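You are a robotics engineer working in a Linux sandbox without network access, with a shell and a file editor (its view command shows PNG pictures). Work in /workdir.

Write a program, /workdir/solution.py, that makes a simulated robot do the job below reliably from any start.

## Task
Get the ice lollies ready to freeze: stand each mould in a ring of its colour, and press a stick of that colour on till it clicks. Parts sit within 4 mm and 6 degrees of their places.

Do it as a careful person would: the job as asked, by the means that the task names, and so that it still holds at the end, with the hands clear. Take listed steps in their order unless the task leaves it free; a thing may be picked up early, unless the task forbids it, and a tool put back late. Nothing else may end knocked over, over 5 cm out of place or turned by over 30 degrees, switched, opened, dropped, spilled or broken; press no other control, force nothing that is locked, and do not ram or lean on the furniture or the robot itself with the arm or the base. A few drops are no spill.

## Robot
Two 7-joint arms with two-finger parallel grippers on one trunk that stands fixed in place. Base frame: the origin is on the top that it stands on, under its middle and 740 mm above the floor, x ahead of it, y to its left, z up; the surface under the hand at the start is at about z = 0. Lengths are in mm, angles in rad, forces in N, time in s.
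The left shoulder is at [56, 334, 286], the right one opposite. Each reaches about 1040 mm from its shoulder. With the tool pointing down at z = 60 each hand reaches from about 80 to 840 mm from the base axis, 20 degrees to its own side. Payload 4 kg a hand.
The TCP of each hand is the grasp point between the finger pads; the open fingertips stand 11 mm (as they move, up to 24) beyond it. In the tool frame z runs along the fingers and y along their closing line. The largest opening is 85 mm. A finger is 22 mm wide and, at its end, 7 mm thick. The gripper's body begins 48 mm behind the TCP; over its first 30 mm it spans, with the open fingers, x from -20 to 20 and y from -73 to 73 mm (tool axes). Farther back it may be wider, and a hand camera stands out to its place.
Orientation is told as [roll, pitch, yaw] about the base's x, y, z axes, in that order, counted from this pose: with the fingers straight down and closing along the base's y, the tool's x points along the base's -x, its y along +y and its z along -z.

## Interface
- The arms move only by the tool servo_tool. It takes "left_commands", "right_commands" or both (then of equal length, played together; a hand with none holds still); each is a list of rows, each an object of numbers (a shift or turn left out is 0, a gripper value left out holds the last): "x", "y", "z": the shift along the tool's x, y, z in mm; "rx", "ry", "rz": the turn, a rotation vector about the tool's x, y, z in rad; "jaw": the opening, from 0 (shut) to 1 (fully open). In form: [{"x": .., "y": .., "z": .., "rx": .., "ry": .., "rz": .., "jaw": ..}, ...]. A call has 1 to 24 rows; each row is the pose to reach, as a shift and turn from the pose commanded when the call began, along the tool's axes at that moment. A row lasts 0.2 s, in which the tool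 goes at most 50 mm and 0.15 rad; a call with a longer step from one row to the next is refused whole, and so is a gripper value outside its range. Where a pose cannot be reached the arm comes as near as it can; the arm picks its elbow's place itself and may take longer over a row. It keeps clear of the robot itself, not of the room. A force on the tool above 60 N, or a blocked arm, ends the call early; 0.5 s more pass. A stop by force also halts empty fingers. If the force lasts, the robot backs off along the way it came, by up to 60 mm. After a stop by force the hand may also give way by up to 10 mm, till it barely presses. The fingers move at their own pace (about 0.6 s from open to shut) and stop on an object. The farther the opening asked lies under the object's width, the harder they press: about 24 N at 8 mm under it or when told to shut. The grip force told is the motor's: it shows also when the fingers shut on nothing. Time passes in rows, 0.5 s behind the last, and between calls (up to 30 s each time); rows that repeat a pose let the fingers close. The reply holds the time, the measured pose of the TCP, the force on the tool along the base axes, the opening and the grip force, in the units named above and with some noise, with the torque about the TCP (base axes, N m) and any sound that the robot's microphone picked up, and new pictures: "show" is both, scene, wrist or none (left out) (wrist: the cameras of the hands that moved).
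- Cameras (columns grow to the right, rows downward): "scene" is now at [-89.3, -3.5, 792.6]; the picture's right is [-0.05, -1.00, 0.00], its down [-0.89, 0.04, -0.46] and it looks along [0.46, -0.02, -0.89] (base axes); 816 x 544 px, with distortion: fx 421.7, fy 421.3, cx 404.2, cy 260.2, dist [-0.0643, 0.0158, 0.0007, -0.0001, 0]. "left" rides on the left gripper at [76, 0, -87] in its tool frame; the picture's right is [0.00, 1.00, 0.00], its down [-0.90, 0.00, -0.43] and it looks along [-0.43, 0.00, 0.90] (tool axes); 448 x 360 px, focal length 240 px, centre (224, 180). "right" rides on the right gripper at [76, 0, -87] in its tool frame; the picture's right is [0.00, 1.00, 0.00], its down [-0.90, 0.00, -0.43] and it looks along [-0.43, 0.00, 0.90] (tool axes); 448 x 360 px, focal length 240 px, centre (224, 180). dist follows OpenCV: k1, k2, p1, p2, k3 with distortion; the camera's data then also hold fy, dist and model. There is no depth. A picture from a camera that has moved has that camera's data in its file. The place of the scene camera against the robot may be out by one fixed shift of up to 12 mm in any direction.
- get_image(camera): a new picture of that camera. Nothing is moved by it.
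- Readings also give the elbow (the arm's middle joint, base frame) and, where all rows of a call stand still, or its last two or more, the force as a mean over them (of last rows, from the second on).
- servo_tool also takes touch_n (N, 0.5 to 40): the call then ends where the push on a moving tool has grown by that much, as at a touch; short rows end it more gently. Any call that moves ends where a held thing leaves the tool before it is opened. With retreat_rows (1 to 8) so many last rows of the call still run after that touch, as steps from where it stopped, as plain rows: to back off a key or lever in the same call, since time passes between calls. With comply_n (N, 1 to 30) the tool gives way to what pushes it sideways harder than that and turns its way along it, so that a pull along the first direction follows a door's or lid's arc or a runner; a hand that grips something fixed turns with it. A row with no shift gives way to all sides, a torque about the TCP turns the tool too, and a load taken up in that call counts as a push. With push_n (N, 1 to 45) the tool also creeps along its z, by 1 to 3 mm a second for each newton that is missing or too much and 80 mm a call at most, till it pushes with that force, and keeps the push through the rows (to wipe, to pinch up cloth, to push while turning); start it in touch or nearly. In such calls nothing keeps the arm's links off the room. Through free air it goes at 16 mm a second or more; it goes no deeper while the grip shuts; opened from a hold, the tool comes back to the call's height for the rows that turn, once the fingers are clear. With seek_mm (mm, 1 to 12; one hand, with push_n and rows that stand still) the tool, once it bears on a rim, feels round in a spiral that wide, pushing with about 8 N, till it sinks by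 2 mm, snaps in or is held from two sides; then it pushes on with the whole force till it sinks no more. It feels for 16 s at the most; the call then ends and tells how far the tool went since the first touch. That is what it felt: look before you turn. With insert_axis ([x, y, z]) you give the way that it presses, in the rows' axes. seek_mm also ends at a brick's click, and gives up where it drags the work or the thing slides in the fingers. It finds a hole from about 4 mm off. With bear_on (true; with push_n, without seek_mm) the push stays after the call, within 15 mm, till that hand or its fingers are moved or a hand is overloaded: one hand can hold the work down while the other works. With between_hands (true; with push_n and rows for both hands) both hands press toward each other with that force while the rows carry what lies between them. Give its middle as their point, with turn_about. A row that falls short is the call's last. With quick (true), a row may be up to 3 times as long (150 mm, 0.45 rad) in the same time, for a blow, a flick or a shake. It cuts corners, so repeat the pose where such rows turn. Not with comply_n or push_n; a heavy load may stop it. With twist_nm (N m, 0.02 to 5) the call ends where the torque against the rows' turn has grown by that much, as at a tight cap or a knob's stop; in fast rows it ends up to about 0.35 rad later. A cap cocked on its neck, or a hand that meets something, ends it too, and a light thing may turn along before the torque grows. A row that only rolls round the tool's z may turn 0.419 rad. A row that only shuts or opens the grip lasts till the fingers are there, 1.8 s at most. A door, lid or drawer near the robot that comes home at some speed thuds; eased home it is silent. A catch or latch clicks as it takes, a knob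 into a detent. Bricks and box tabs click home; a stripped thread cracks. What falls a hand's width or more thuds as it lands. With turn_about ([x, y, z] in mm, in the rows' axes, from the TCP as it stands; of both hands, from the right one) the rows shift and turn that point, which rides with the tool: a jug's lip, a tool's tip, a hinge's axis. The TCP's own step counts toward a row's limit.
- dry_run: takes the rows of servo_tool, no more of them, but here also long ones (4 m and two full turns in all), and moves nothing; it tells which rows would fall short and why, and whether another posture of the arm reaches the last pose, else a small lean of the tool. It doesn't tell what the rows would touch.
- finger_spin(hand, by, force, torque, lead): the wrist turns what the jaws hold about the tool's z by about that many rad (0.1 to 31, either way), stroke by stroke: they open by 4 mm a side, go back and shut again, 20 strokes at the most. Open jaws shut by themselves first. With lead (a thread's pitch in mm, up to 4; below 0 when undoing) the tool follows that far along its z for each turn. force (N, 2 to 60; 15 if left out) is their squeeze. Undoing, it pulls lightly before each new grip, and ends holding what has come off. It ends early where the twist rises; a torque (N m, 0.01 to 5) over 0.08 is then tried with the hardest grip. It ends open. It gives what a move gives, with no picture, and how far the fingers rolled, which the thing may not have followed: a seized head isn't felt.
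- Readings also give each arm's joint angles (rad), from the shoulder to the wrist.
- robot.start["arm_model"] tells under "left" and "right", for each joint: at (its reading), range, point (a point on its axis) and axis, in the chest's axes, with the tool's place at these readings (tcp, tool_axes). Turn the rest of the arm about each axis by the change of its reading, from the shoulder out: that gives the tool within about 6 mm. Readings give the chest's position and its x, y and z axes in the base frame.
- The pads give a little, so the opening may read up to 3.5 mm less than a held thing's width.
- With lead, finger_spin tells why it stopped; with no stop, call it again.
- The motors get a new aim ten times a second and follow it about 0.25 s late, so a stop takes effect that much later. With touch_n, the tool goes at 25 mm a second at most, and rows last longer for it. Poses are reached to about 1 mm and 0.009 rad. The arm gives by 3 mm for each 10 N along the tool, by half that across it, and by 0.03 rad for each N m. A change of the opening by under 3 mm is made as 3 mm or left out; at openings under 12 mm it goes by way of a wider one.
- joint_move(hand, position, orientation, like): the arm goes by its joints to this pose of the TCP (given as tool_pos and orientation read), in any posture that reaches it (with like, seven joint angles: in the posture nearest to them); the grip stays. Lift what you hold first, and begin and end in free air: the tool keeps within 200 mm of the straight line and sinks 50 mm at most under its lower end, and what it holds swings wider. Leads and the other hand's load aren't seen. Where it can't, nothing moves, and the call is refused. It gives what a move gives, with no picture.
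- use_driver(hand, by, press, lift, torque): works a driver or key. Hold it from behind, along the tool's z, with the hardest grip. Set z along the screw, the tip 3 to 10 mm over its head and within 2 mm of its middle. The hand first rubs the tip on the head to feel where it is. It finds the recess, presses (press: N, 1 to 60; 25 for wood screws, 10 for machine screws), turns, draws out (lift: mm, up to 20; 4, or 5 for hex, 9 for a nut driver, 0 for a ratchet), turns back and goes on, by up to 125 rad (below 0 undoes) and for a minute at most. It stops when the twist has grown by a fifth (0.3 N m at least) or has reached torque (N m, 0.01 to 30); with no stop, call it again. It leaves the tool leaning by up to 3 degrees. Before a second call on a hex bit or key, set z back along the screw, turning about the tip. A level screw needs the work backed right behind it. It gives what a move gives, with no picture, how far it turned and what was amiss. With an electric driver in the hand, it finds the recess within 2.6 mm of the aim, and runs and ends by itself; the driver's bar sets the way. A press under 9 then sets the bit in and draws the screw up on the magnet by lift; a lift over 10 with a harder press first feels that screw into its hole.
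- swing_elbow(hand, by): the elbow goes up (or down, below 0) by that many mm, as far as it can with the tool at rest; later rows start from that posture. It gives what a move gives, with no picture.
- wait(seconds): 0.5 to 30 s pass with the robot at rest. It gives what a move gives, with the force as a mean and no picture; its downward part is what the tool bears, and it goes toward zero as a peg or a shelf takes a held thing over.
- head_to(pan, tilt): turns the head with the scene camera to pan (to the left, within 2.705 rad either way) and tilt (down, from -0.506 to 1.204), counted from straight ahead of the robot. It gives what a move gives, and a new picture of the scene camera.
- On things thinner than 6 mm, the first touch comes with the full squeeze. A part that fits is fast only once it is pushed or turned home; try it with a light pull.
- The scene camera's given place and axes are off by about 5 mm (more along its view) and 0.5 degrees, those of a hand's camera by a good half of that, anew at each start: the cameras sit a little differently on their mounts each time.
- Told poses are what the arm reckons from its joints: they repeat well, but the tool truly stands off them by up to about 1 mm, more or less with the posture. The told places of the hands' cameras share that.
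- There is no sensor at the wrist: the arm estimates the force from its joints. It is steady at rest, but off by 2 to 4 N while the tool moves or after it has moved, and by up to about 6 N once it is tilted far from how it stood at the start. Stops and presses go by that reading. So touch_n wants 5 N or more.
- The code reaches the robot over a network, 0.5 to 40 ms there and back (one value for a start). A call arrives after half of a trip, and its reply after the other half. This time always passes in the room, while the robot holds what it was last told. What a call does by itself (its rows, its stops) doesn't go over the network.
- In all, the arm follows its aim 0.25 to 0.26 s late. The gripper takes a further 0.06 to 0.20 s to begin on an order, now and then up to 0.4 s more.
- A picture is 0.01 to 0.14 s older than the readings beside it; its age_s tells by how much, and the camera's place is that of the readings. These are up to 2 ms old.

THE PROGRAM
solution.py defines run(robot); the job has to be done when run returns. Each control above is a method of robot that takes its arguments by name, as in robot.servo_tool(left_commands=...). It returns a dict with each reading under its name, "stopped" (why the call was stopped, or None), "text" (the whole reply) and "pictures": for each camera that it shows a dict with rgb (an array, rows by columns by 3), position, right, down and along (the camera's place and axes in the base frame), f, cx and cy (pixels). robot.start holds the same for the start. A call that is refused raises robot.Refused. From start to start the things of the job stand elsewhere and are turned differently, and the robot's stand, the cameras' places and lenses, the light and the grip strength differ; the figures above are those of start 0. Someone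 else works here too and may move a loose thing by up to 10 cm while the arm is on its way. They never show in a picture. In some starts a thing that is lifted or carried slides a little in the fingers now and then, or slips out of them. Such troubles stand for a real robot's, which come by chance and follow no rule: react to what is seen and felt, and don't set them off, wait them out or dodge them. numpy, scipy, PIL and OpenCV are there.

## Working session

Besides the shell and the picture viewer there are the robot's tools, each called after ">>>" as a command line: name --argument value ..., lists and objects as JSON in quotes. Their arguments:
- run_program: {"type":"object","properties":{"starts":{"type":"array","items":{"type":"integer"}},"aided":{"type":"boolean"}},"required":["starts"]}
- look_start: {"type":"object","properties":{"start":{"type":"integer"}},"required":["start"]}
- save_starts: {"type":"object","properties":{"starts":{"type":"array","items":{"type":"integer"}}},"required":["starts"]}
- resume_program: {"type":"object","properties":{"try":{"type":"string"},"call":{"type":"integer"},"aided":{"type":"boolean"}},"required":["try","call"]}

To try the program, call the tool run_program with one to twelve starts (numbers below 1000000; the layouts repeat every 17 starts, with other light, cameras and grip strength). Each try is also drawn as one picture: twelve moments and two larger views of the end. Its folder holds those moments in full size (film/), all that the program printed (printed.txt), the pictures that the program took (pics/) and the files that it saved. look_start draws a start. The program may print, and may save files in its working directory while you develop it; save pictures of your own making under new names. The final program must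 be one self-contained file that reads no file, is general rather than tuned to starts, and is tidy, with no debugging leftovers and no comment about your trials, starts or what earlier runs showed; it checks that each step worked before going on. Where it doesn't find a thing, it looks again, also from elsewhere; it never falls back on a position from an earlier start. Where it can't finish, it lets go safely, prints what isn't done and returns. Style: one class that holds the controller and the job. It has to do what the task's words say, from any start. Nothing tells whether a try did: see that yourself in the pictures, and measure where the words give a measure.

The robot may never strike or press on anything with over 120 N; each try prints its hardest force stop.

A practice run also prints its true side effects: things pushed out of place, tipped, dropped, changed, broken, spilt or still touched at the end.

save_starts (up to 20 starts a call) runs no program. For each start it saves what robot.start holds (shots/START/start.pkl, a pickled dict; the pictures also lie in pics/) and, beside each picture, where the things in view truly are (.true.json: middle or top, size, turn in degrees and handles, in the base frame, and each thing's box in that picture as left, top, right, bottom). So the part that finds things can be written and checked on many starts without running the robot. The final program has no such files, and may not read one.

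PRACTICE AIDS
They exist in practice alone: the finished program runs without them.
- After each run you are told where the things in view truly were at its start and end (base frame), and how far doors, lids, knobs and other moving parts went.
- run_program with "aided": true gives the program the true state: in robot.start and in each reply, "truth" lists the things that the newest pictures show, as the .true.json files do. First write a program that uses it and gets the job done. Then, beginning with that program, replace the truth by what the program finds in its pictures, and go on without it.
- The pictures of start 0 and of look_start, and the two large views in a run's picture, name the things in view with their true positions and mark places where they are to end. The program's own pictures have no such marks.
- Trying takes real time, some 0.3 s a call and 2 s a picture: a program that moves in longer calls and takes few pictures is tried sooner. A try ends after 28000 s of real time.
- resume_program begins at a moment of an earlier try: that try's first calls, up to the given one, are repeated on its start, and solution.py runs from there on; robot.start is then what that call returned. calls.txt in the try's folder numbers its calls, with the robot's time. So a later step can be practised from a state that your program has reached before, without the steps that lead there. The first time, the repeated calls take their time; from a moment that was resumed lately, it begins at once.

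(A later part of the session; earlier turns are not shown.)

```bash
cd /workdir; cat src/50_plan.py
```

```text
    # ------------------------------------------------------------------ clearance

    @staticmethod
    def excess(*beyond):
        """Signed distance to a shape, from how far points lie beyond its faces in each direction."""
        return np.sqrt(sum(np.maximum(part, 0) ** 2 for part in beyond)) + np.minimum(np.max(beyond, axis=0), 0)

    def to_cylinders(self, points, cylinders):
        nearest = np.full(points.shape[:-1], np.inf)
        for p, u, (low, high, *radii) in cylinders:
            along = (points - p) @ u
            across = np.sqrt(np.maximum(((points - p) ** 2).sum(-1) - along ** 2, 0))
            nearest = np.minimum(nearest, self.excess(across - max(radii), np.maximum(low - along, along - high)))
        return nearest

    def to_boxes(self, points, boxes):
        nearest = np.full(points.shape[:-1], np.inf)
        for centre, axes, half in boxes:
            nearest = np.minimum(nearest, self.excess(*np.moveaxis(np.abs((points - centre) @ axes) - half, -1, 0)))
        return nearest

    @staticmethod
    def margin(radii):
        return 4 + 0.3 * radii

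    def clearance(self, centres, radii, floor, ignore=None):
        """The least clearance of each of n sets of balls from a level floor and all that stands still."""
        distance = np.minimum(centres[..., 2] - floor, self.before_wall(centres) - 15)
        head = self.head, UP, (-170.0, 70.0, 100.0, 100.0)
        distance = np.minimum(distance, self.to_cylinders(centres, [head, *self.fixed_cylinders()]))
        if self.leaflet is not None:
            distance = np.minimum(distance, self.to_boxes(centres, [self.leaflet_box(10.0)]))
        if floor < TRAVEL_FLOOR:
            low = centres[..., 2] - radii - 2 * self.margin(radii) < TRAVEL_FLOOR
            solids = [(thing.p, thing.u, part) for thing in self.resting() if thing is not ignore
                      for part in SOLID[thing.kind]]
            boxes = [self.box(place, size, 2.0) for place, size in self.furniture()]
            distance[low] = np.min([distance[low], self.to_cylinders(centres[low], solids),
                                    self.to_boxes(centres[low], boxes)], axis=0)
        return ((distance - radii) / self.margin(radii)).min(-1)

    def hand_clearance(self, p, R, gap, ignore):
        """The least clearance of a hand alone, in n poses."""
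        balls = self.hand_balls(gap)
        return self.clearance(p[:, None] + balls[:, :3] @ R.transpose(0, 2, 1), balls[:, 3], 0.0, ignore)

    def apart(self, centres, radii, others, other_radii):
        """The least clearance of each of n sets of balls from other balls, one set or n."""
        squared = ((centres ** 2).sum(-1)[..., None] + (others ** 2).sum(-1)[..., None, :]
                   - 2 * centres @ np.swapaxes(others, -1, -2))
        distance = (np.sqrt(np.maximum(squared, 0)) - other_radii).min(-1)
        return ((distance - radii) / self.margin(radii)).min(-1)

    def arm_clearance(self, hand, q, balls, floor, ignore=None, others=None):
        """The least clearance of an arm in n postures, also from itself and from the other arm's balls."""
        centres, radii = self.body(hand, q, balls)
        others = others or (self.arms[OTHER[hand]].points[1:2] + 90 * UP, np.array([62.0]))
        return np.min([self.clearance(centres[:, 2:], radii[2:], floor, ignore), self.apart(centres, radii, *others),
                       self.apart(centres[:, 9:], radii[9:], centres[:, :5], radii[:5])], axis=0)

    def carried_balls(self, gap, grip=None):
        """Balls in the tool's frame that enclose the hand and what it holds by a grip."""
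        if grip is None:
            return self.hand_balls(gap)
        mould, stick = ((-12, 23), (-38, 21), (-64, 21)), ((-54, 7), (-32, 9), (0, 24), (30, 10))
        load = [(*(grip.p + s * grip.u), r) for s, r in (mould if grip.kind == "mould" else stick)]
        return np.vstack([self.hand_balls(gap), load])

    # ------------------------------------------------------------------ planning

    @staticmethod
    def effort(q, near):
        """About the seconds that a joint move takes; every cost is counted in these."""
        return 2.5 * np.abs(q - near).max(-1) + 0.5 * np.abs(q - near).sum(-1)

    @staticmethod
    def crowding(clearance):
        return 40 * np.maximum(1.2 - clearance, 0) ** 2 + 3 * np.maximum(2.5 - clearance, 0)

    def awkwardness(self, arm, q):
        return 50 * np.maximum(0.3 - self.joint_room(arm, q), 0) + 150 * np.maximum(1.6 * AGILE - self.agility(arm, q), 0)

    @staticmethod
    def away(R, side=UP):
        """The way nearest to straight up that keeps between the fingers and does not run against a side.

        It is scaled to a rise of one.
        """
        way, closing = UP - np.clip(side[2], -0.7, 0) * side, R[..., 1]
        way = way - (closing @ way)[..., None] * closing
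        return way / np.maximum(way[..., 2:], 0.5)

    def sweep(self, hand, q, p, R, heights, balls, ignore, side):
        """Follow n poses through heights above them: the postures, and the least clearance on the way."""
        path, least = [], np.inf
        for height in heights:
            q, sound = self.follow(self.arms[hand], q, p + height * self.away(R, side), R)
            least = np.minimum(least, np.where(sound, self.arm_clearance(hand, q, balls, 0.0, ignore), -1.0))
            path.append(q)
        return np.stack(path, 1), least

    def visits(self, hand, p, R, cost, near, gap, ignore=None, lift=LIFT, side=UP):
        """Ways for an arm to come straight down on one of n poses, roughly the cheapest first."""
        arm, balls = self.arms[hand], self.hand_balls(gap)
        clearance = self.hand_clearance(p, R, gap, ignore)
        usable = np.flatnonzero(clearance > TIGHT)
        if not len(usable):
            return
        index, q, swivel = self.postures(arm, p[usable], R[usable])
        index = usable[index]
        cost = cost[index] + 2 * np.abs(swivel) + 14 * np.abs(R[index, 2, 1])
        order = np.argsort(cost + self.crowding(clearance[index]) + self.effort(q, near) + self.awkwardness(arm, q))
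        for batch in filter(len, np.split(order, (60, 180, 420, 900))):
            which = index[batch]
            heights = lift * np.array([0, 0.12, 0.3, 0.6, 1])
            path, least = self.sweep(hand, q[batch], p[which], R[which], heights, balls, ignore, side)
            total = (cost[batch] + self.crowding(least) + self.effort(path[:, -1], near)
                     + self.awkwardness(arm, path).max(1))
            for k in np.argsort(total):
                if least[k] > TIGHT:
                    yield SimpleNamespace(hand=hand, index=which[k], p=p[which[k]], R=R[which[k]], path=path[k],
                                          top=path[k, -1], gap=gap, side=side, clearance=least[k], cost=total[k])

    def grip(self, kind, part, tilt, opening, depth):
        """A way to hold a part: the thing's point and axis in the tool's frame, and a tool axis across it."""
        sine, cosine = np.sin(np.radians(tilt)), np.cos(np.radians(tilt))
        finger = depth * abs(cosine) + 11 * abs(sine)
        station = {"rim": -4.0, "body": -42.0, "handle": 8 + finger, "lid": LID[1] / 2,
                   "blade": -12 - finger - 35 * max(cosine, 0)}[part]
        u, across = np.array([[sine, 0.0, -cosine], [0.0, 1.0, 0.0]])
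        if part == "lid":
            u, across, depth = sine * across, u, depth - LID[3]
        return SimpleNamespace(kind=kind, part=part, interim=part != PARTS[kind][0], opening=opening, station=station,
                               p=(self.fingertip(GRIP_WIDTH[part]) - depth) * UP - station * u, u=u, across=across)

    def tool_poses(self, grip, p, u, lines):
        """Poses of the tool that hold a thing at (p, u) by a grip, for n rough lines across the thing."""
        lines = self.unit(np.cross(np.cross(u, np.atleast_2d(lines)), u))
        held = np.array([grip.u, grip.across, np.cross(grip.u, grip.across)])
        R = np.stack([np.broadcast_to(u, lines.shape), lines, np.cross(u, lines)], 2) @ held
        return p - R @ grip.p, R

    def lines_across(self, u, rolls=(0.0,)):
        """Directions across a thing: all round an upright one, and level or rolled across a lying one."""
        if abs(u[2]) > 0.95:
            return self.heading(np.arange(24) * np.pi / 12)
        level = self.unit(np.cross(UP, u))
        return np.array([self.turn((roll + flip) * u) @ level for roll in rolls for flip in (0, np.pi)])

    def picks(self, hand, thing):
        """Visits that take a thing, roughly the cheapest first; failures on it stir the choice."""
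        upright, lines = thing.u[2] > 0.95, self.lines_across(thing.u, (0.0, -0.25, 0.25, -0.5, 0.5))

        def by(part, opening, depth, surcharge):
            tilts = UPRIGHT_TILTS if upright else LYING_TILTS[part]
            grips = [self.grip(thing.kind, part, tilt, opening, depth) for tilt in tilts]
            p, R = map(np.concatenate, zip(*(self.tool_poses(grip, thing.p, thing.u, lines) for grip in grips)))
            cost = np.repeat(list(tilts.values()), len(lines)) + surcharge + REGRIP_COST * grips[0].interim
            cost = cost + thing.failures * self.random.uniform(10, 25, len(cost))
            side = -thing.u if grips[0].interim else thing.u
            for visit in self.visits(hand, p, R, cost, self.joints(hand), opening, thing, side=side):
                visit.thing, visit.grip = thing, grips[visit.index // len(lines)]
                yield visit

        settings = UPRIGHT_GRIPS if upright else LYING_GRIPS
        return self.cheapest(by(part, *setting) for part in PARTS[thing.kind]
                             for setting in settings.get(part, ()))

    def shoves(self, hand, thing):
        """Visits from which the shut fingertips can shove an end of a thing towards open space."""
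        ends = {"mould": (BODY[0], RIM[1]), "stick": (BLADE[0] + 8, LID[0], HANDLE[1])}[thing.kind]
        station, course, run_up, spin, tilt = self.grid(ends, np.arange(24) * np.pi / 12, (20.0, 40.0),
                                                        np.arange(4) * np.pi / 2, (0.0, 0.4, -0.4, 0.8, -0.8))
        end, way = thing.p + station[:, None] * thing.u, self.heading(course)
        R = self.turn((course + spin)[:, None] * UP) @ self.turn(tilt[:, None] * [0, 1, 0]) @ TOOL_DOWN
        p = end - 3 * UP - self.fingertip(0.0) * R[:, :, 2]
        stroke = np.min([self.hand_clearance(p + s * way, R, 0.0, thing) for s in np.linspace(0, SHOVE, 4)], axis=0)
        ahead = np.stack([end + SHOVE * way, thing.p - 25 * thing.u + SHOVE * way], 1)
        room = self.clearance(ahead, np.full(2, 20.0), -1000.0, thing)
        good = np.flatnonzero((stroke > TIGHT) & (room > 0) & self.on_table(end + SHOVE * way, 70))
        cost = self.crowding(stroke) - 6 * np.minimum(room, 4) + 8 * tilt ** 2
        cost += thing.failures * self.random.uniform(0, 4, len(p))
        for visit in self.visits(hand, (p - run_up[:, None] * way)[good], R[good], cost[good], self.joints(hand), 0.0):
            visit.thing, visit.goal = thing, (p + SHOVE * way)[good[visit.index]]
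            yield visit

    @staticmethod
    def cheapest(sources):
        return heapq.merge(*sources, key=lambda visit: visit.cost)

    def placings(self, hand, thing, grip, near):
        """Visits that bring a gripped thing to a ring that waits for it."""
        rings, lines = self.open_rings(thing), self.lines_across(UP)
        if grip.interim or not rings:
            return
        p, R = map(np.concatenate, zip(*(self.tool_poses(grip, self.seat(ring), UP, lines) for ring in rings)))
        cost = thing.failures * self.random.uniform(0, 15, len(p))
        for visit in self.visits(hand, p, R, cost, near, grip.opening, thing):
            visit.ring = rings[visit.index // len(lines)]
            yield visit

    def first_reachable(self, visits, grip=None, start=None):
        """The first of a few visits to which the arm has a way, from a posture or from where it is."""
        for visit in itertools.islice(visits, 0, 24, 4):
            posture = self.joints(visit.hand) if start is None else start
            if self.route(visit.hand, posture, visit.top, self.carried_balls(visit.gap, grip), grip) is not None:
                return visit
        return None

    def choose(self, things):
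        """The cheapest pick of one of the things, counting what has to follow it, or None."""
        best, best_cost, tried = None, np.inf, []
        for pick in self.cheapest(self.picks(hand, thing) for hand in HANDS for thing in things):
            if pick.cost + 4 > best_cost or len(tried) > (20 if best else 150):
                break
            if any(pick.grip is other.grip and pick.top[5] * other.top[5] > 0 for other in tried):
                continue
            tried.append(pick)
            placings = self.placings(pick.hand, pick.thing, pick.grip, pick.top)
            placing = self.first_reachable(placings, pick.grip, pick.top)
            cost = pick.cost + min(placing.cost if placing else np.inf, self.regrip_cost(pick.thing, pick.grip))
            if cost < best_cost and self.first_reachable([pick]):
                best, best_cost = pick, cost
        return best

    @staticmethod
    def regrip_cost(thing, grip):
        """What laying a thing down to take it again adds to a pick; only a crosswise grip has use for it."""
        if grip.interim:
            return 4.0
        return REGRIP_COST + 10 * thing.failures if abs(grip.u[0]) > 0.8 else np.inf

    def layings(self, hand, thing, grip):
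        """Visits that put a gripped thing on a bare part of the table, where the best grip can take it."""
        table = self.plan_view(self.look("scene"), "white", 0.0)
        bare = (cv2.blur(table, (25, 25)).ravel() < -0.9) & (self.cells % 50 == 0).all(1)
        axes = UP[None] if grip.part == "rim" else self.heading(np.arange(8) * np.pi / 4, LYING_SLOPE[thing.kind])
        spots = np.column_stack([self.cells[bare], np.full(bare.sum(), self.depth_below(thing.kind, axes[0]))])
        spots = spots[self.clearance(spots[:, None], np.array([65.0]), -1000.0) > 0.3]
        spots = spots[np.argsort(np.linalg.norm(spots - self.seat(1), axis=1))[:40]]
        lies = [(p, u) for p in spots for u in axes]

        def visits(hand, grip, lies, gap):
            p, R = map(np.concatenate, zip(*(self.tool_poses(grip, p, u, self.lines_across(u)) for p, u in lies)))
            return self.visits(hand, p, R, np.zeros(len(p)), self.joints(hand), gap)

        if lies and len(axes) > 1:
            part = PARTS[thing.kind][0]
            best = self.grip(thing.kind, part, -45, *LYING_GRIPS[part][0][:2])
            easy = {visit.index // 2 for other in HANDS
                    for visit in itertools.islice(visits(other, best, lies, best.opening), 80) if visit.clearance > 1.1}
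            lies = [lies[k] for k in easy]
        return visits(hand, grip, lies, RELEASE_OPENING) if lies else ()

    def route(self, hand, start, goal, balls, grip=None, others=None):
        """Postures that lead from start to goal by straight joint moves, a mould upright; or None."""
        arm, upright = self.arms[hand], grip is not None and grip.part == "rim"
        ends = np.array([start, goal])

        def ease(q):
            return np.minimum(self.arm_clearance(hand, q, balls, TRAVEL_FLOOR, others=others), self.agility(arm, q) / AGILE)

        def tilt_and_height(q):
            p, R = self.forward(arm, q)[:2]
            return np.column_stack([np.arccos(np.clip(R[:, 2] @ grip.u, -1, 1)) if upright else 0 * p[:, 2], p[:, 2]])

        at_ends, limits = ease(ends) - 0.1, tilt_and_height(ends).max(0) + [0.16, 200.0]

        def strain(q):
            shape, q = q.shape[:-1], q.reshape(-1, 7)
            from_ends = np.maximum(np.abs(q[:, None] - ends).max(-1) - 0.4, 0)
            total = np.maximum(np.minimum((at_ends + from_ends).min(1), 1.0) - ease(q), 0)
            total += np.maximum(tilt_and_height(q) - limits, 0) @ [10.0, 0.005]
            return total.reshape(shape).max(-1)

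        def connect(a, b, depth):
            span = np.abs(b - a).max()
            if strain(np.linspace(a, b, int(span / 0.05) + 2)) == 0:
                return [b]
            if depth == 0:
                return None
            scatter = self.random.normal(size=(80, 7)) * np.linspace(0, 0.15 + 0.15 * span, 80)[:, None]
            vias = np.clip((a + b) / 2 + scatter, arm.low + 0.2, arm.high - 0.2)
            if upright:
                p, R = self.forward(arm, vias)[:2]
                axis = np.cross(R @ grip.u, UP)
                righting = self.unit(axis) * np.arccos(np.clip(R[:, 2] @ grip.u, -1, 1))[:, None]
                vias, sound = self.follow(arm, vias, p, self.turn(righting) @ R, 8)
                vias = vias[sound]
            vias = vias[strain(vias[:, None]) == 0] if len(vias) else vias
            if not len(vias):
                return None
            legs = np.concatenate([np.linspace(a, vias, 6, axis=1), np.linspace(vias, b, 6, axis=1)], 1)
            for via in vias[np.argsort(8 * strain(legs) + self.effort(vias, a) + self.effort(vias, b))[:2]]:
                first = connect(a, via, depth - 1)
                second = first and connect(via, b, depth - 1)
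                if second:
                    return first + second
            return None

        return connect(start, goal, 3)
```

```bash
cd /workdir; cat src/70_job.py
```

```text
    # ------------------------------------------------------------------ getting one's bearings

    def find_furniture(self):
        """Find the leaflet, the wall and the stand, moving the arms and the head if they are not in view."""
        view = self.make_view("scene", self.robot.start["pictures"]["scene"])
        pan, tilt = self.state["head pan, tilt"]
        for swing in (0.0, 0.45, -0.45, None):
            if self.leaflet is None:
                self.find_leaflet(view)
            if self.stand is None:
                self.stand = self.find_stand(view)
            if self.stand is not None:
                self.read_ring_colours(view)
                if all(np.count_nonzero(self.ring_colours == colour) == 2 for colour in COLOURS):
                    return
                self.stand = None
            if swing is not None:
                for hand in HANDS:
                    self.park(hand)
                self.command("head_to", pan=pan + swing, tilt=tilt)
                view = self.take_view("scene")
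        raise RuntimeError("the stand was not found")

    def fit_mount(self, views, spread, stand_spread):
        """Fit a camera's place on its mount, together with the stand, to views of the rings."""
        def outlines(x):
            for view in views:
                self.mount(view, x[3:])
            return [self.stand_outline(view, x[:3]) for view in views]

        for view in views:
            self.mark_known(view)
        values, _, support = self.fit(outlines, np.append(self.stand, np.zeros(6)),
                                      self.variances(stand_spread, np.repeat(spread, 3)), 12.0)
        if support > 0.5:
            self.stand, self.correction[views[0].camera] = values[:3], values[3:]
        return support > 0.5

    def calibrate(self, hand):
        """Find how a hand's camera truly sits, by looking at the stand from three sides."""
        self.hover([hand], self.stand, 290.0)
        views = [self.take_view(hand)]
        stand = self.find_stand(views[0])
        if stand is not None:
            self.stand = stand
        spin = 1.4 * np.sign(self.joints(hand)[6] * self.arms[hand].axes[6, 2])
        for height in (190.0, 230.0):
            self.hover([hand], self.stand, height, self.facing(hand) + spin * np.array([1.0, 1.15]))
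            views.append(self.take_view(hand))
        if not self.fit_mount(views, (3.0, 0.007), (10.0, 10.0, 0.1)):
            raise RuntimeError(f"the {hand} camera's views of the stand do not agree")

    def get_bearings(self):
        self.find_furniture()
        for hand in HANDS:
            for _ in range(3):
                if self.attempt(self.calibrate, hand):
                    break
        for hand in HANDS:
            self.attempt(self.park, hand)
        view = self.take_view("scene")
        self.fit_mount([view], (8.0, 0.008), (0.1, 0.1, 0.001))
        self.mount(view, self.correction["scene"])
        self.find_leaflet(view)
        self.covariances["stand"] = self.variances(1.0, 1.0, 0.005)
        self.look("scene")

    def search(self):
        """Look with a hand at a thing that may have been mistaken, or else at the place that is most in doubt."""
        suspects = [thing for thing in self.loose() if not thing.examined
                    and (self.surplus(thing.kind, thing.colour) > 0 or not self.missing())]
        if suspects:
            suspect = max(suspects, key=lambda thing: thing.grain / thing.quality ** 2)
            suspect.examined, spot = True, suspect.p
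        else:
            points = np.pad(self.cells, ((0, 0), (0, 1)))
            on_table = self.on_table(points, 30) & (self.to_cylinders(points, self.fixed_cylinders()) > 20)
            doubt = cv2.GaussianBlur((self.doubt * on_table).reshape(PLAN_CELLS), (0, 0), 8).ravel()
            spot = self.cells[(doubt * on_table).argmax()]
        try:
            hand = self.hover(HANDS, spot, 250.0)
            self.look(hand)
            self.look("scene")
        finally:
            self.doubt[self.near(spot, 130)] *= 0.02

    # ------------------------------------------------------------------ the job

    def above(self, visit, height):
        return visit.p + height * self.away(visit.R, visit.side)

    def aim(self, visit, p, u, grip, ignore):
        """Correct a visit for a thing that is, or belongs, at (p, u), and line the hand up over it."""
        hand = visit.hand
        p, R = (part[0] for part in self.tool_poses(grip, p, u, visit.R @ grip.across))
        if np.linalg.norm(p - visit.p) > 30 or Rotation.from_matrix(R @ visit.R.T).magnitude() > 0.4:
            raise RuntimeError("the hand's goal has moved")
        height = self.pose(hand)[0][2] - p[2]
        _, clearance = self.sweep(hand, self.joints(hand)[None], p[None], R[None], np.linspace(height, 0, 12),
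                                  self.hand_balls(visit.gap), ignore, visit.side)
        if clearance[0] < TIGHT / 2:
            raise RuntimeError("the way down is not free")
        visit.p, visit.R = p, R
        self.go(hand, self.above(visit, height), R)

    def confirm(self, hand, thing, close=False):
        """Look at a thing with a hand; raise unless it is seen there, or the fingers close by may hide it."""
        kind, view = thing.kind, self.look(hand)
        seen = thing.view is view or (close and any(thing is other for other in self.things))
        if not seen or thing.kind != kind:
            if thing.failures > 3:
                self.forget(thing)
            raise RuntimeError(f"the {thing.colour} {kind} is not where it was")

    def shove(self, visit):
        """Move a thing that the fingers cannot get round."""
        hand, thing = visit.hand, visit.thing
        thing.failures += 1
        place = thing.p
        self.set_jaws(hand, 0.0)
        self.travel(visit)
        self.confirm(hand, thing)
        if np.linalg.norm(thing.p - place) > 4:
            raise RuntimeError("the hand's goal has moved")
        self.go(hand, self.above(visit, 60.0), visit.R)
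        if self.feel(hand, visit.p, visit.R) < 8:
            self.move(hand, visit.goal, visit.R, step=5.0, touch_n=8.0)
        self.rise(hand)
        self.doubt[self.near(thing.p, 120)] += 5
        self.forget(thing)
        self.look(hand)

    def take(self, pick):
        """Take a thing, looking at it from above and again from close by."""
        hand, thing, kind = pick.hand, pick.thing, pick.thing.kind
        thing.failures += 1
        self.set_jaws(hand, pick.gap)
        self.travel(pick)
        for height in (50.0, None):
            self.confirm(hand, thing, close=not height)
            self.aim(pick, thing.p, thing.u, pick.grip, thing)
            if height:
                self.go(hand, self.above(pick, height), pick.R)
        if self.feel(hand, pick.p, pick.R) > 3:
            raise RuntimeError(f"the hand met something on its way to the {thing.colour} {kind}")
        self.set_jaws(hand, GRIP_WIDTH[pick.grip.part] - 11 if kind == "mould" else 0.0)
        self.load = SimpleNamespace(hand=hand, thing=thing, grip=pick.grip, pick=pick, tries=0, lifted=False,
                                    covariance=self.variances(1.2, 1.2, 0.03))
        self.check_load()
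        self.move(hand, self.above(pick, LIFT), pick.R)
        self.check_load()
        self.load.lifted = True
        thing.failures -= 1

    def deliver(self):
        """Bring the load to its ring; if this grip does not serve, put it down to take it anew."""
        load = self.load
        hand, thing, grip = load.hand, load.thing, load.grip
        load.tries += 1
        placing = None
        if load.tries < 3:
            placing = self.first_reachable(self.placings(hand, thing, grip, self.joints(hand)), grip)
        if placing and placing.cost <= self.regrip_cost(thing, grip):
            self.place(placing)
        elif load.tries < 6 and (laying := self.first_reachable(self.layings(hand, thing, grip), grip)):
            self.set_down(laying)
        elif placing:
            self.place(placing)
        elif load.tries < 8:
            self.set_down(load.pick)
        else:
            self.let_go()

    def place(self, placing):
        """Carry the load to a ring of its colour and put it in."""
        hand, thing, ring = placing.hand, self.load.thing, placing.ring
        thing.failures += 1
        self.travel(placing)
        for height in (72.0, None):
            view = self.look(hand)
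            self.refit_grip(view)
            count, mouth = self.read_ring(view, ring)
            if count not in (None, KINDS.index(thing.kind)):
                self.rings_in_doubt = True
                raise RuntimeError(f"the {thing.colour} ring is not as it should be")
            self.aim(placing, mouth, UP, self.load.grip, thing)
            if height:
                self.go(hand, self.above(placing, height), placing.R)
            self.check_load()
        if thing.kind == "mould":
            self.insert_mould(placing)
        else:
            thing.clicked = self.insert_stick(placing)
        self.set_jaws(hand, placing.gap)
        self.load = None
        thing.ring, thing.p, thing.u, thing.failures = ring, self.seat(ring), UP, 0
        self.go(hand, self.above(placing, 25.0), placing.R)
        if self.read_ring(self.look(hand), ring)[0] not in (None, KINDS.index(thing.kind) + 1):
            self.rings_in_doubt = True
        self.rise(hand)
        self.look("scene")

    def insert_mould(self, placing):
        """Lower a mould until it stands; one that has slid in the fingers stands sooner."""
        short = self.feel(placing.hand, placing.p - 8 * UP, placing.R) - 8
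        self.check_load()
        if short > 28:
            raise RuntimeError("the mould does not go into its ring")

    def insert_stick(self, placing):
        """Lower a stick into its mould, feeling for the mouth if it bears on the rim; True if it clicks."""
        hand, clicks = placing.hand, self.clicks

        def short():
            self.check_load()
            return 0.0 if self.clicks > clicks else self.pose(hand)[0][2] - placing.p[2]

        self.move(hand, placing.p - 8 * UP, placing.R, step=5.0, touch_n=7.0)
        if 4.5 < short() < 30:
            self.command("servo_tool", **{hand + "_commands": [{}, {}]}, push_n=20.0, seek_mm=8.0,
                         insert_axis=(-placing.R[2]).tolist())
        if short() > 4.5:
            raise RuntimeError("the stick does not go into its mould")
        return self.clicks > clicks or self.push(hand, placing.p, placing.R, (15.0, 28.0))

    def push(self, hand, p, R, forces):
        """Press down past a pose, harder each time; True as soon as something clicks."""
        clicks = self.clicks
        for force in forces:
            self.move(hand, p - (4 + 0.4 * force) * UP, R, step=1.5, touch_n=force)
            if self.clicks > clicks:
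                return True
        return False

    def press(self, stick):
        """Press a seated stick home from above with the shut fingertips."""
        stick.failures += 1
        R = self.turn(np.arange(12)[:, None] * np.pi / 6 * UP) @ TOOL_DOWN
        p = np.tile(stick.p + (HANDLE_END[1] + self.fingertip(0.0)) * UP, (len(R), 1))
        visit = self.first_reachable(self.cheapest(
            self.visits(hand, p, R, np.zeros(len(R)), self.joints(hand), 0.0, stick, 50.0) for hand in HANDS))
        if visit is None:
            raise RuntimeError(f"no hand can press the {stick.colour} stick")
        self.set_jaws(visit.hand, 0.0)
        self.travel(visit)
        self.go(visit.hand, self.above(visit, 12.0), visit.R)
        stick.clicked = self.push(visit.hand, visit.p, visit.R, (20.0, 30.0, 40.0))
        self.move(visit.hand, self.above(visit, 50.0), visit.R)
        self.rings_in_doubt = not stick.clicked

    def set_down(self, visit):
        """Let go of the load where a visit rests it on the table or the holder."""
        self.travel(visit)
        self.go(visit.hand, self.above(visit, 70.0), visit.R)
        self.feel(visit.hand, visit.p - UP, visit.R)
        self.release(visit.gap)

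    def let_go(self):
        """Lower the load where it is until it rests on something, and release it."""
        p, R = self.pose(self.load.hand)
        self.feel(self.load.hand, p * [1, 1, 0], R)
        self.release(RELEASE_OPENING)

    def release(self, gap):
        self.check_load()
        hand, thing = self.load.hand, self.load.thing
        self.follow_load()
        self.set_jaws(hand, gap)
        self.load = None
        thing.failures += 1
        thing.leaning, thing.grain, thing.covariance = False, 10.0, self.freedom(thing.u, True)
        self.rise(hand)
        self.look(hand)

    def inspect(self):
        """Look into the rings from several sides; what is seen there counts, not what was put there."""
        self.rings_in_doubt = False
        unread, yaws = list(range(len(RING_PLACES))), np.arange(12) * np.pi / 6
        for _ in range(3):
            hand = self.hover(HANDS, self.stand, 250.0, yaws, (-0.6, -0.45))
            view = self.look(hand)
            for ring, (count, _) in [(ring, self.read_ring(view, ring)) for ring in unread]:
                if count is not None:
                    self.settle_ring(ring, count)
                    unread.remove(ring)
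            if not unread:
                return
            yaws = yaws[np.cos(yaws - self.facing(hand)) < 0.7]

    def undone(self):
        jobs = []
        for ring, colour in enumerate(self.ring_colours):
            stick = self.seated("stick", ring)
            if not self.seated("mould", ring):
                jobs.append(f"one {colour} ring has no mould")
            elif not stick or not stick.clicked:
                jobs.append(f"one {colour} mould has no stick clicked on")
        return jobs

    def attempt(self, step, *arguments):
        """Run a step; if it fails, say why, bring the hands up and return False."""
        try:
            step(*arguments)
            return True
        except RuntimeError as trouble:
            print(f"{step.__name__}: {trouble}")
        for hand in HANDS:
            with contextlib.suppress(RuntimeError):
                if not self.grip_of(hand) and self.state[hand + "_grasp_force"] > 5:
                    self.set_jaws(hand, min(self.gap(hand) + 22, FULL_OPENING))
                self.rise(hand)
        return False

    def wanted(self, kind):
        return [thing for thing in self.loose() if thing.kind == kind and thing.failures < 8 and self.open_rings(thing)]

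    def next_pick(self):
        return next(filter(None, (self.choose(self.wanted(kind)) for kind in KINDS)), None)

    def next_shove(self):
        return self.first_reachable(self.cheapest(self.shoves(hand, thing) for hand in HANDS for kind in KINDS
                                                  for thing in self.wanted(kind)))

    def work(self):
        """Do whatever is next until nothing is left to do or to try."""
        searches = 0
        for _ in range(150):
            unpressed = [thing for thing in self.things if thing.kind == "stick" and thing.ring is not None
                         and not thing.clicked and thing.failures < 3]
            look_first = self.missing() and searches < 4
            if self.load:
                self.attempt(self.deliver)
            elif self.rings_in_doubt:
                self.attempt(self.inspect)
            elif unpressed:
                self.attempt(self.press, unpressed[0])
            elif not self.undone():
                self.attempt(self.inspect)
                if not self.undone():
                    return
            elif not look_first and (pick := self.next_pick()):
                searches = searches if self.missing() else 0
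                self.attempt(self.take, pick)
            elif not look_first and (shove := self.next_shove()):
                self.attempt(self.shove, shove)
            elif searches < (30 if self.missing() else 10):
                searches += 1
                self.attempt(self.search)
            else:
                return

    def run(self):
        if self.attempt(self.get_bearings):
            self.work()
        if self.load:
            self.attempt(self.let_go)
        for hand in HANDS:
            self.attempt(self.park, hand)
        for job in self.undone() if self.stand is not None else ["nothing was put into the stand"]:
            print("Not done:", job)


def run(robot):
    LollyJob(robot).run()
```

```bash
cd /workdir; cat src/30_things.py src/35_world.py
```

```text
    # ------------------------------------------------------------------ moulds and sticks

    def mark_known(self, view, but=()):
        """Mask what cannot be a loose thing: the robot, the leaflet, the rings and what is in them or in hand."""
        masks = {name: np.zeros(view.shape, np.uint8) for name in (*COLOURS, "leaflet")}
        slack = 4.0 if view.camera == "scene" else 2.0
        for thing in self.things:
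            if not self.is_loose(thing) and not any(thing is other for other in but):
                self.paint_solid(view, masks[thing.colour], SOLID[thing.kind], thing.p, thing.u, slack)
        view.covered = np.any(list(masks.values()), axis=0) | view.robot
        if self.leaflet is not None:
            self.paint_box(view, masks["leaflet"], self.leaflet_box())
        for centre, colour in zip(self.ring_centres(self.stand), self.ring_colours):
            self.paint_solid(view, masks[colour], (RING,), centre, UP, slack)
        view.hidden, view.backdrop, view.unexplained = {}, {}, {}
        for colour in COLOURS:
            shows, known = view.maps[colour], masks[colour] > 0
            view.hidden[colour] = ((view.covered | (view.maps["coloured"] > 0.6)) & (shows < 0.3)).astype(np.float32)
            view.backdrop[colour] = (known | (masks["leaflet"] * shows > 0.3)).astype(np.float32)
            view.hidden["pale " + colour], view.backdrop["pale " + colour] = view.hidden[colour], view.backdrop[colour]
            view.unexplained[colour] = (((shows > 0.55) | (view.maps["pale " + colour] > 0.8))
                                        & ~known & ~view.covered & (masks["leaflet"] == 0))

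    @staticmethod
    def appearance(kind, colour, u, head_on=False):
        """The colour map in which a thing with axis u shows best, and its parts that show there."""
        if u[2] > 0.95 or (head_on and kind == "mould"):
            return colour, COLOURED_TOP[kind]
        return ("pale " if kind == "mould" else "") + colour, COLOURED[kind]

    def freedom(self, u, leaning):
        """How far a resting thing's point and axis may be from a guess, as a covariance."""
        if leaning:
            return self.variances([8.0] * 3, [0.25] * 3)
        level = np.cross(UP, u)
        swing, rock = np.append(np.zeros(3), 0.2 * level), np.append(np.zeros(3), 0.03 * np.cross(u, level))
        return self.variances(8.0, 8.0, 0.3, [0.004] * 3) + np.outer(swing, swing) + np.outer(rock, rock)

    def fit_solid(self, view, colour, solid, p, u, covariance, reach):
        """The point, axis, covariance, quality and share in sight of a solid that is fitted to a view."""
        pose, covariance, support = self.fit(lambda x: [self.solid_outline(view, colour, solid, x[:3], x[3:])],
                                             np.append(p, u), covariance, reach)
        p, u = pose[:3], self.unit(pose[3:])
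        step, sight = self.contrast(view, colour, solid, p, u)
        return SimpleNamespace(p=p, u=u, covariance=covariance, quality=(support + step[0]) / 2, sight=sight[0],
                               view=view, grain=1 / self.scale(view, p))

    def refit(self, view, thing, reach=8.0):
        """A copy of a resting thing, fitted to a view."""
        head_on = self.unit(view.eye - thing.p) @ thing.u > 0.6 and self.scale(view, thing.p) > 0.9
        fitted = self.fit_solid(view, *self.appearance(thing.kind, thing.colour, thing.u, head_on), thing.p, thing.u,
                                self.freedom(thing.u, thing.leaning), reach)
        return SimpleNamespace(**vars(fitted), kind=thing.kind, colour=thing.colour, leaning=thing.leaning)

    def update(self, thing, fitted):
        """Join what was known of a thing with a new fit of it."""
        old = thing.covariance + self.variances([0.4] * 3, [0.004] * 3)
        pose, covariance = self.merge(np.append(thing.p, thing.u), old, np.append(fitted.p, fitted.u), fitted.covariance)
        vars(thing).update(vars(fitted), p=pose[:3], u=self.unit(pose[3:]), covariance=covariance,
                           grain=min(thing.grain, fitted.grain))

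    def silhouette(self, view, thing, margin):
        mask = np.zeros(view.shape, np.uint8)
        self.paint_solid(view, mask, SOLID[thing.kind], thing.p, thing.u, margin)
        return mask > 0

    def merit(self, view, thing, blob):
        """How good an account a fitted thing gives of a blob of colour."""
        shape = self.silhouette(view, thing, -0.5 * thing.grain) & (view.hidden[thing.colour] == 0)
        filled = np.minimum(view.maps["pale " + thing.colour][shape] / 0.5, 1).sum() / (shape.sum() + 1)
        return thing.quality * min(thing.sight / 0.75, 1) + 0.3 * shape[blob].mean() + 0.25 * filled

    def guess(self, view, colour, blob):
        """The resting mould or stick that best explains a blob of colour, or None."""
        pixels = np.argwhere(blob)[:, ::-1].astype(float)
        middle = self.on_plane(view, pixels.mean(0), 30.0)[0]
        scale = self.scale(view, middle)
        if len(pixels) < 130 * scale ** 2 or self.unit(view.eye - middle)[2] < 0.55 or not self.on_table(middle, -60):
            return None
        hull = cv2.fillConvexPoly(np.zeros(view.shape, np.uint8), cv2.convexHull(pixels.astype(np.int32)), 1)

        def core(mask, depth):
            depths = cv2.distanceTransform(mask.astype(np.uint8), cv2.DIST_L2, 3)
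            return np.argwhere(depths > min(depth, 0.7 * depths.max()))[:, ::-1].astype(float)

        guesses = []
        for kind, slope, heights, unusual in RESTS:
            if not self.at_large(kind, colour):
                continue
            axes = self.heading(np.arange(40 if abs(slope) < 1.5 else 1) * np.pi / 20, slope)
            if kind == "stick":
                station, seeds = 0.0, core(blob, min(3.5 * scale, 6.0) - 0.5)
            else:
                station, seeds = (-40.0, core(hull, 9 * scale)) if len(axes) > 1 else (0.0, core(hull, 0.0))
            spacing = max(3.5 if len(axes) > 1 else 2.0, np.sqrt(len(seeds) * len(axes) / 4000) / scale)
            for floor, height in zip((0.0, STAND_SIZE[2], HOLDER_SIZE[2]), heights):
                places = self.on_plane(view, seeds, (height or 0.0) + station * axes[0, 2])
                places = places[np.unique(np.round(places[:, :2] / spacing), axis=0, return_index=True)[1]]
                places = places[self.floor_under(places) == floor]
                if height is None or not len(places):
                    continue
                u = np.tile(axes, (len(places), 1))
                p = np.repeat(places, len(axes), 0) - station * u
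                step, sight = self.contrast(view, *self.appearance(kind, colour, u[0]), p, u, 6.0)
                best = (step * np.minimum(sight / 0.6, 1)).argmax()
                if step[best] > 0.25:
                    rough = SimpleNamespace(kind=kind, colour=colour, p=p[best], u=u[best], leaning=False)
                    thing = self.refit(view, rough, 6.0)
                    guesses.append((self.merit(view, thing, blob) - unusual - 0.06 * (floor > 0), thing))
        guesses.sort(key=lambda guess: -guess[0])
        if guesses and guesses[0][1].quality < 0.8 and scale > 0.7:
            for _, rough in guesses[:3]:
                thing = self.refit(view, SimpleNamespace(**{**vars(rough), "leaning": True}))
                guesses.append((self.merit(view, thing, blob) - 0.15, thing))
        best = max(guesses, key=lambda guess: guess[0], default=(0, None))[1]
        return best if best and best.quality * min(best.sight / 0.75, 1) > 0.68 else None

    def explain(self, view, thing):
        view.unexplained[thing.colour] &= ~self.silhouette(view, thing, 3.0)

    def detect(self, view):
        """The moulds and sticks that account for the colour still unexplained in a view."""
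        found, bridge = [], 2 * round(3 * view.focal[0] / view.eye[2]) + 1
        for colour in COLOURS:
            untried = np.ones(view.shape, bool)
            for _ in range(3):
                pending = (view.unexplained[colour] & untried).astype(np.uint8)
                joined = cv2.morphologyEx(pending, cv2.MORPH_CLOSE, np.ones((bridge, bridge)))
                _, labels, stats, _ = cv2.connectedComponentsWithStats(joined)
                areas = stats[1:, cv2.CC_STAT_AREA]
                for label in np.argsort(-areas)[:np.count_nonzero(areas > 25)] + 1:
                    blob = (labels == label) & view.unexplained[colour]
                    thing = self.guess(view, colour, blob) if blob.sum() > 20 else None
                    if thing is None or any(np.linalg.norm(thing.p - other.p) < 20 for other in found):
                        untried &= ~blob
                    else:
                        self.explain(view, thing)
                        found.append(thing)
        return found

    # ------------------------------------------------------------------ what is where

    def resting(self):
        return [thing for thing in self.things if not self.load or thing is not self.load.thing]

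    def is_loose(self, thing):
        return thing.ring is None and not (self.load and thing is self.load.thing)

    def loose(self):
        return list(filter(self.is_loose, self.things))

    def seated(self, kind, ring):
        return next((thing for thing in self.things if thing.kind == kind and thing.ring == ring), None)

    def seat(self, ring):
        """Where the point of a mould or stick belongs at a ring."""
        return np.append(self.ring_centres(self.stand)[ring, :2], SEAT_HEIGHT)

    def open_rings(self, thing):
        """The rings that are ready for a thing and have nothing else lying on them."""
        others = [(other.p, other.u, part) for other in self.loose() if other is not thing for part in SOLID[other.kind]]
        return [ring for ring in np.flatnonzero(self.ring_colours == thing.colour)
                if not self.seated(thing.kind, ring) and (thing.kind == "mould" or self.seated("mould", ring))
                and self.to_cylinders(self.seat(ring) - [[0, 0, 0], [0, 0, 25]], others).min() > 20]

    def surplus(self, kind, colour):
        """How many more things of a kind and colour are known than there are rings for."""
        known = sum(thing.kind == kind and thing.colour == colour for thing in self.things)
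        return known - np.count_nonzero(self.ring_colours == colour)

    def missing(self):
        return any(self.surplus(kind, colour) < 0 for kind in KINDS for colour in COLOURS)

    def at_large(self, kind, colour):
        """Whether a thing of a kind and colour can still be lying about."""
        return sum((thing.kind, thing.colour) == (kind, colour) for thing in self.things if not self.is_loose(thing)) < 2

    def add(self, found, ring=None):
        self.things.append(SimpleNamespace(**vars(found), ring=ring, clicked=False, examined=False, failures=0))

    def forget(self, thing):
        self.things = [other for other in self.things if other is not thing]

    def near(self, spot, radius):
        return np.linalg.norm(self.cells - spot[:2], axis=1) < radius

    def follow_load(self):
        """Put the thing in hand where the hand has it."""
        if self.load:
            p, R = self.pose(self.load.hand)
            self.load.thing.p, self.load.thing.u = p + R @ self.load.grip.p, R @ self.load.grip.u

    def take_view(self, camera):
        self.follow_load()
        return self.make_view(camera, self.robot.get_image(camera=camera)["pictures"][camera])

    def look(self, camera):
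        """Take a picture and bring the furniture and the loose things up to date with it."""
        view = self.take_view(camera)
        self.mark_known(view)
        self.stand = self.track_piece(view, "stand", self.stand, self.stand_outline, self.find_stand)
        self.holder = self.track_piece(view, "holder", self.holder, self.holder_outline, self.find_holder)
        for thing in self.things:
            if thing.ring is not None:
                thing.p = self.seat(thing.ring)
        self.track_things(view)
        return view

    def track_piece(self, view, name, place, outline, find):
        """The place of the stand or the holder, brought up to date with a view."""
        def in_view(place):
            return outline(view, place)[4].sum() > 35

        def fit(start):
            return self.fit(lambda x: [outline(view, x)], start, self.variances(8.0, 8.0, 0.08), 12.0)

        if place is not None:
            if not in_view(place):
                return place
            fitted, covariance, support = fit(place)
            if support > 0.5 and np.linalg.norm(fitted[:2] - place[:2]) < 8:
                old = self.covariances[name] + self.variances(0.3, 0.3, 0.002)
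                place, self.covariances[name] = self.merge(place, old, fitted, covariance)
                return place
        start = find(view) if place is None or view.camera == "scene" or name == "stand" else None
        if start is not None and in_view(start):
            fitted, covariance, support = fit(start)
            if support > 0.6 or place is None:
                place, self.covariances[name] = fitted, covariance
        return place

    def track_things(self, view):
        """Confirm the known things in a view, add the new ones, and forget those that have gone."""
        self.mark_known(view)
        unsure = []
        for thing in self.loose():
            if self.contrast(view, *self.appearance(thing.kind, thing.colour, thing.u), thing.p, thing.u)[1] > 0.5:
                fitted = self.refit(view, thing)
                if fitted.quality < 0.8 or fitted.grain < 0.5 * thing.grain:
                    unsure.append((thing, fitted))
                    continue
                self.update(thing, fitted)
            self.explain(view, thing)
        for found in self.detect(view):
            shape = self.silhouette(view, found, 0.0)
            same = [(thing, fitted) for thing, fitted in unsure if thing.colour == found.colour
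                    and thing.view is not view and self.silhouette(view, thing, 0.0)[shape].mean() > 0.3]
            if not same:
                self.add(found)
                continue
            thing, fitted = same[0]
            if found.quality > fitted.quality + np.interp(thing.grain / found.grain, (0.5, 1, 2), (0.2, 0.03, -0.05)):
                vars(thing).update(vars(found))
            else:
                self.update(thing, fitted)
        for thing, fitted in unsure:
            shape = self.silhouette(view, thing, 0.0) & (view.hidden[thing.colour] + view.backdrop[thing.colour] == 0)
            if thing.view is view:
                continue
            if fitted.quality > 0.55:
                self.update(thing, fitted)
                self.explain(view, thing)
            elif (shape & view.unexplained[thing.colour]).sum() < 0.08 * shape.sum():
                self.forget(thing)
        points = np.column_stack([self.cells, np.full(len(self.cells), 25.0)])
        pixels = self.project(view, points)
        stray = cv2.erode(np.any(list(view.unexplained.values()), axis=0).astype(np.uint8), np.ones((3, 3)))
        self.doubt *= 1 - 0.9 * self.sample(~view.covered, pixels) * self.in_front(view, points)
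        self.doubt += 40 * self.sample(stray, pixels)

    def read_ring(self, view, ring):
        """How many of mould and stick a view shows in a ring, or None if it cannot tell; and where their mouth is."""
        self.mark_known(view, but=[thing for thing in self.things if thing.ring == ring])
        mould, stick = (self.fit_solid(view, self.ring_colours[ring], solid, self.seat(ring), UP,
                                       self.variances(1.5, 1.5, play, [0.01] * 3), 4.0)
                        for solid, play in (((RIM,), 0.5), ((RIM, LID, HANDLE, HANDLE_END), 1.5)))
        sight = min(mould.sight, stick.sight)
        if sight > 0.3 and stick.quality > max(mould.quality + 0.05, 0.6):
            return 2, stick.p
        if sight > 0.3 and mould.quality > max(stick.quality + 0.1, 0.7):
            return 1, mould.p
        return 0 if sight > 0.45 and max(mould.quality, stick.quality) < 0.2 else None, self.seat(ring)

    def settle_ring(self, ring, count):
        """Take it that a ring holds so many of mould and stick."""
        for kind, there in zip(KINDS, (count > 0, count > 1)):
            thing = self.seated(kind, ring)
            if thing and not there:
                self.forget(thing)
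                self.doubt[self.near(thing.p, 200)] += 1
            elif there and not thing:
                self.things = [other for other in self.things if np.linalg.norm(other.p - self.seat(ring)) > 20
                               or not self.is_loose(other)]
                self.add(SimpleNamespace(kind=kind, colour=self.ring_colours[ring], p=self.seat(ring), u=UP), ring)

    def check_load(self):
        """Raise if the thing in hand is no longer between the fingers."""
        if self.load:
            hand, thing, width = self.load.hand, self.load.thing, GRIP_WIDTH[self.load.grip.part]
            if abs(self.gap(hand) + 1 - width) > min(0.6 * width, 4.5):
                self.load, self.rings_in_doubt = None, self.rings_in_doubt or self.load.lifted
                self.forget(thing)
                self.doubt[self.near(self.pose(hand)[0], 120)] += 5
                raise RuntimeError(f"the {thing.colour} {thing.kind} is not in the fingers")

    def refit_grip(self, view):
        """See how far a stick has slid and turned between the fingers, if the grip shows it from the side."""
        load, (p, R) = self.load, self.pose(self.load.hand)
        colour, solid, grip = load.thing.colour, SOLID["stick"], load.grip
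        if grip.part != "handle" or grip.u[0] > -0.3:
            return

        def pose(x):
            u = np.sin(x[..., 2:]) * R[:, 0] - np.cos(x[..., 2:]) * R[:, 2]
            return p + x[..., :1] * R[:, 0] + x[..., 1:2] * R[:, 2] - grip.station * u, u

        def fit(start, covariance):
            x, covariance, support = self.fit(lambda x: [self.solid_outline(view, colour, solid, *pose(x))],
                                              start, covariance, 4.0)
            step, sight = self.contrast(view, colour, solid, *pose(x))
            return SimpleNamespace(x=x, covariance=covariance, quality=(support + step[0]) / 2, sight=sight[0])

        self.mark_known(view, but=[load.thing])
        known = np.append((grip.p + grip.station * grip.u)[::2], np.arctan2(grip.u[0], -grip.u[2]))
        best = fit(known, load.covariance + self.variances(0.4, 0.4, 0.006))
        if best.quality < 0.8:
            slides = np.arange(-18.0, 19.0, 3.0)
            changes = np.column_stack(self.grid(slides, slides, np.linspace(-0.6, 0.6, 21)))
            step, sight = self.contrast(view, colour, solid, *pose(known + changes), 5.0)
            size = np.linalg.norm(changes / [20.0, 20.0, 0.6], axis=1)
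            others = [fit(known + changes[k], self.variances(5.0, 5.0, 0.1))
                      for k in np.argsort(0.1 * size - step * np.minimum(sight / 0.6, 1))[:4]]
            others = [other for other in others if other.sight > 0.55 and other.quality > max(best.quality + 0.08, 0.8)]
            best = max(others, key=lambda other: other.quality, default=best)
        if best.quality > 0.65 and best.sight > 0.35:
            load.covariance, (load.thing.p, load.thing.u) = best.covariance, pose(best.x)
            grip.p, grip.u = (load.thing.p - p) @ R, load.thing.u @ R
```

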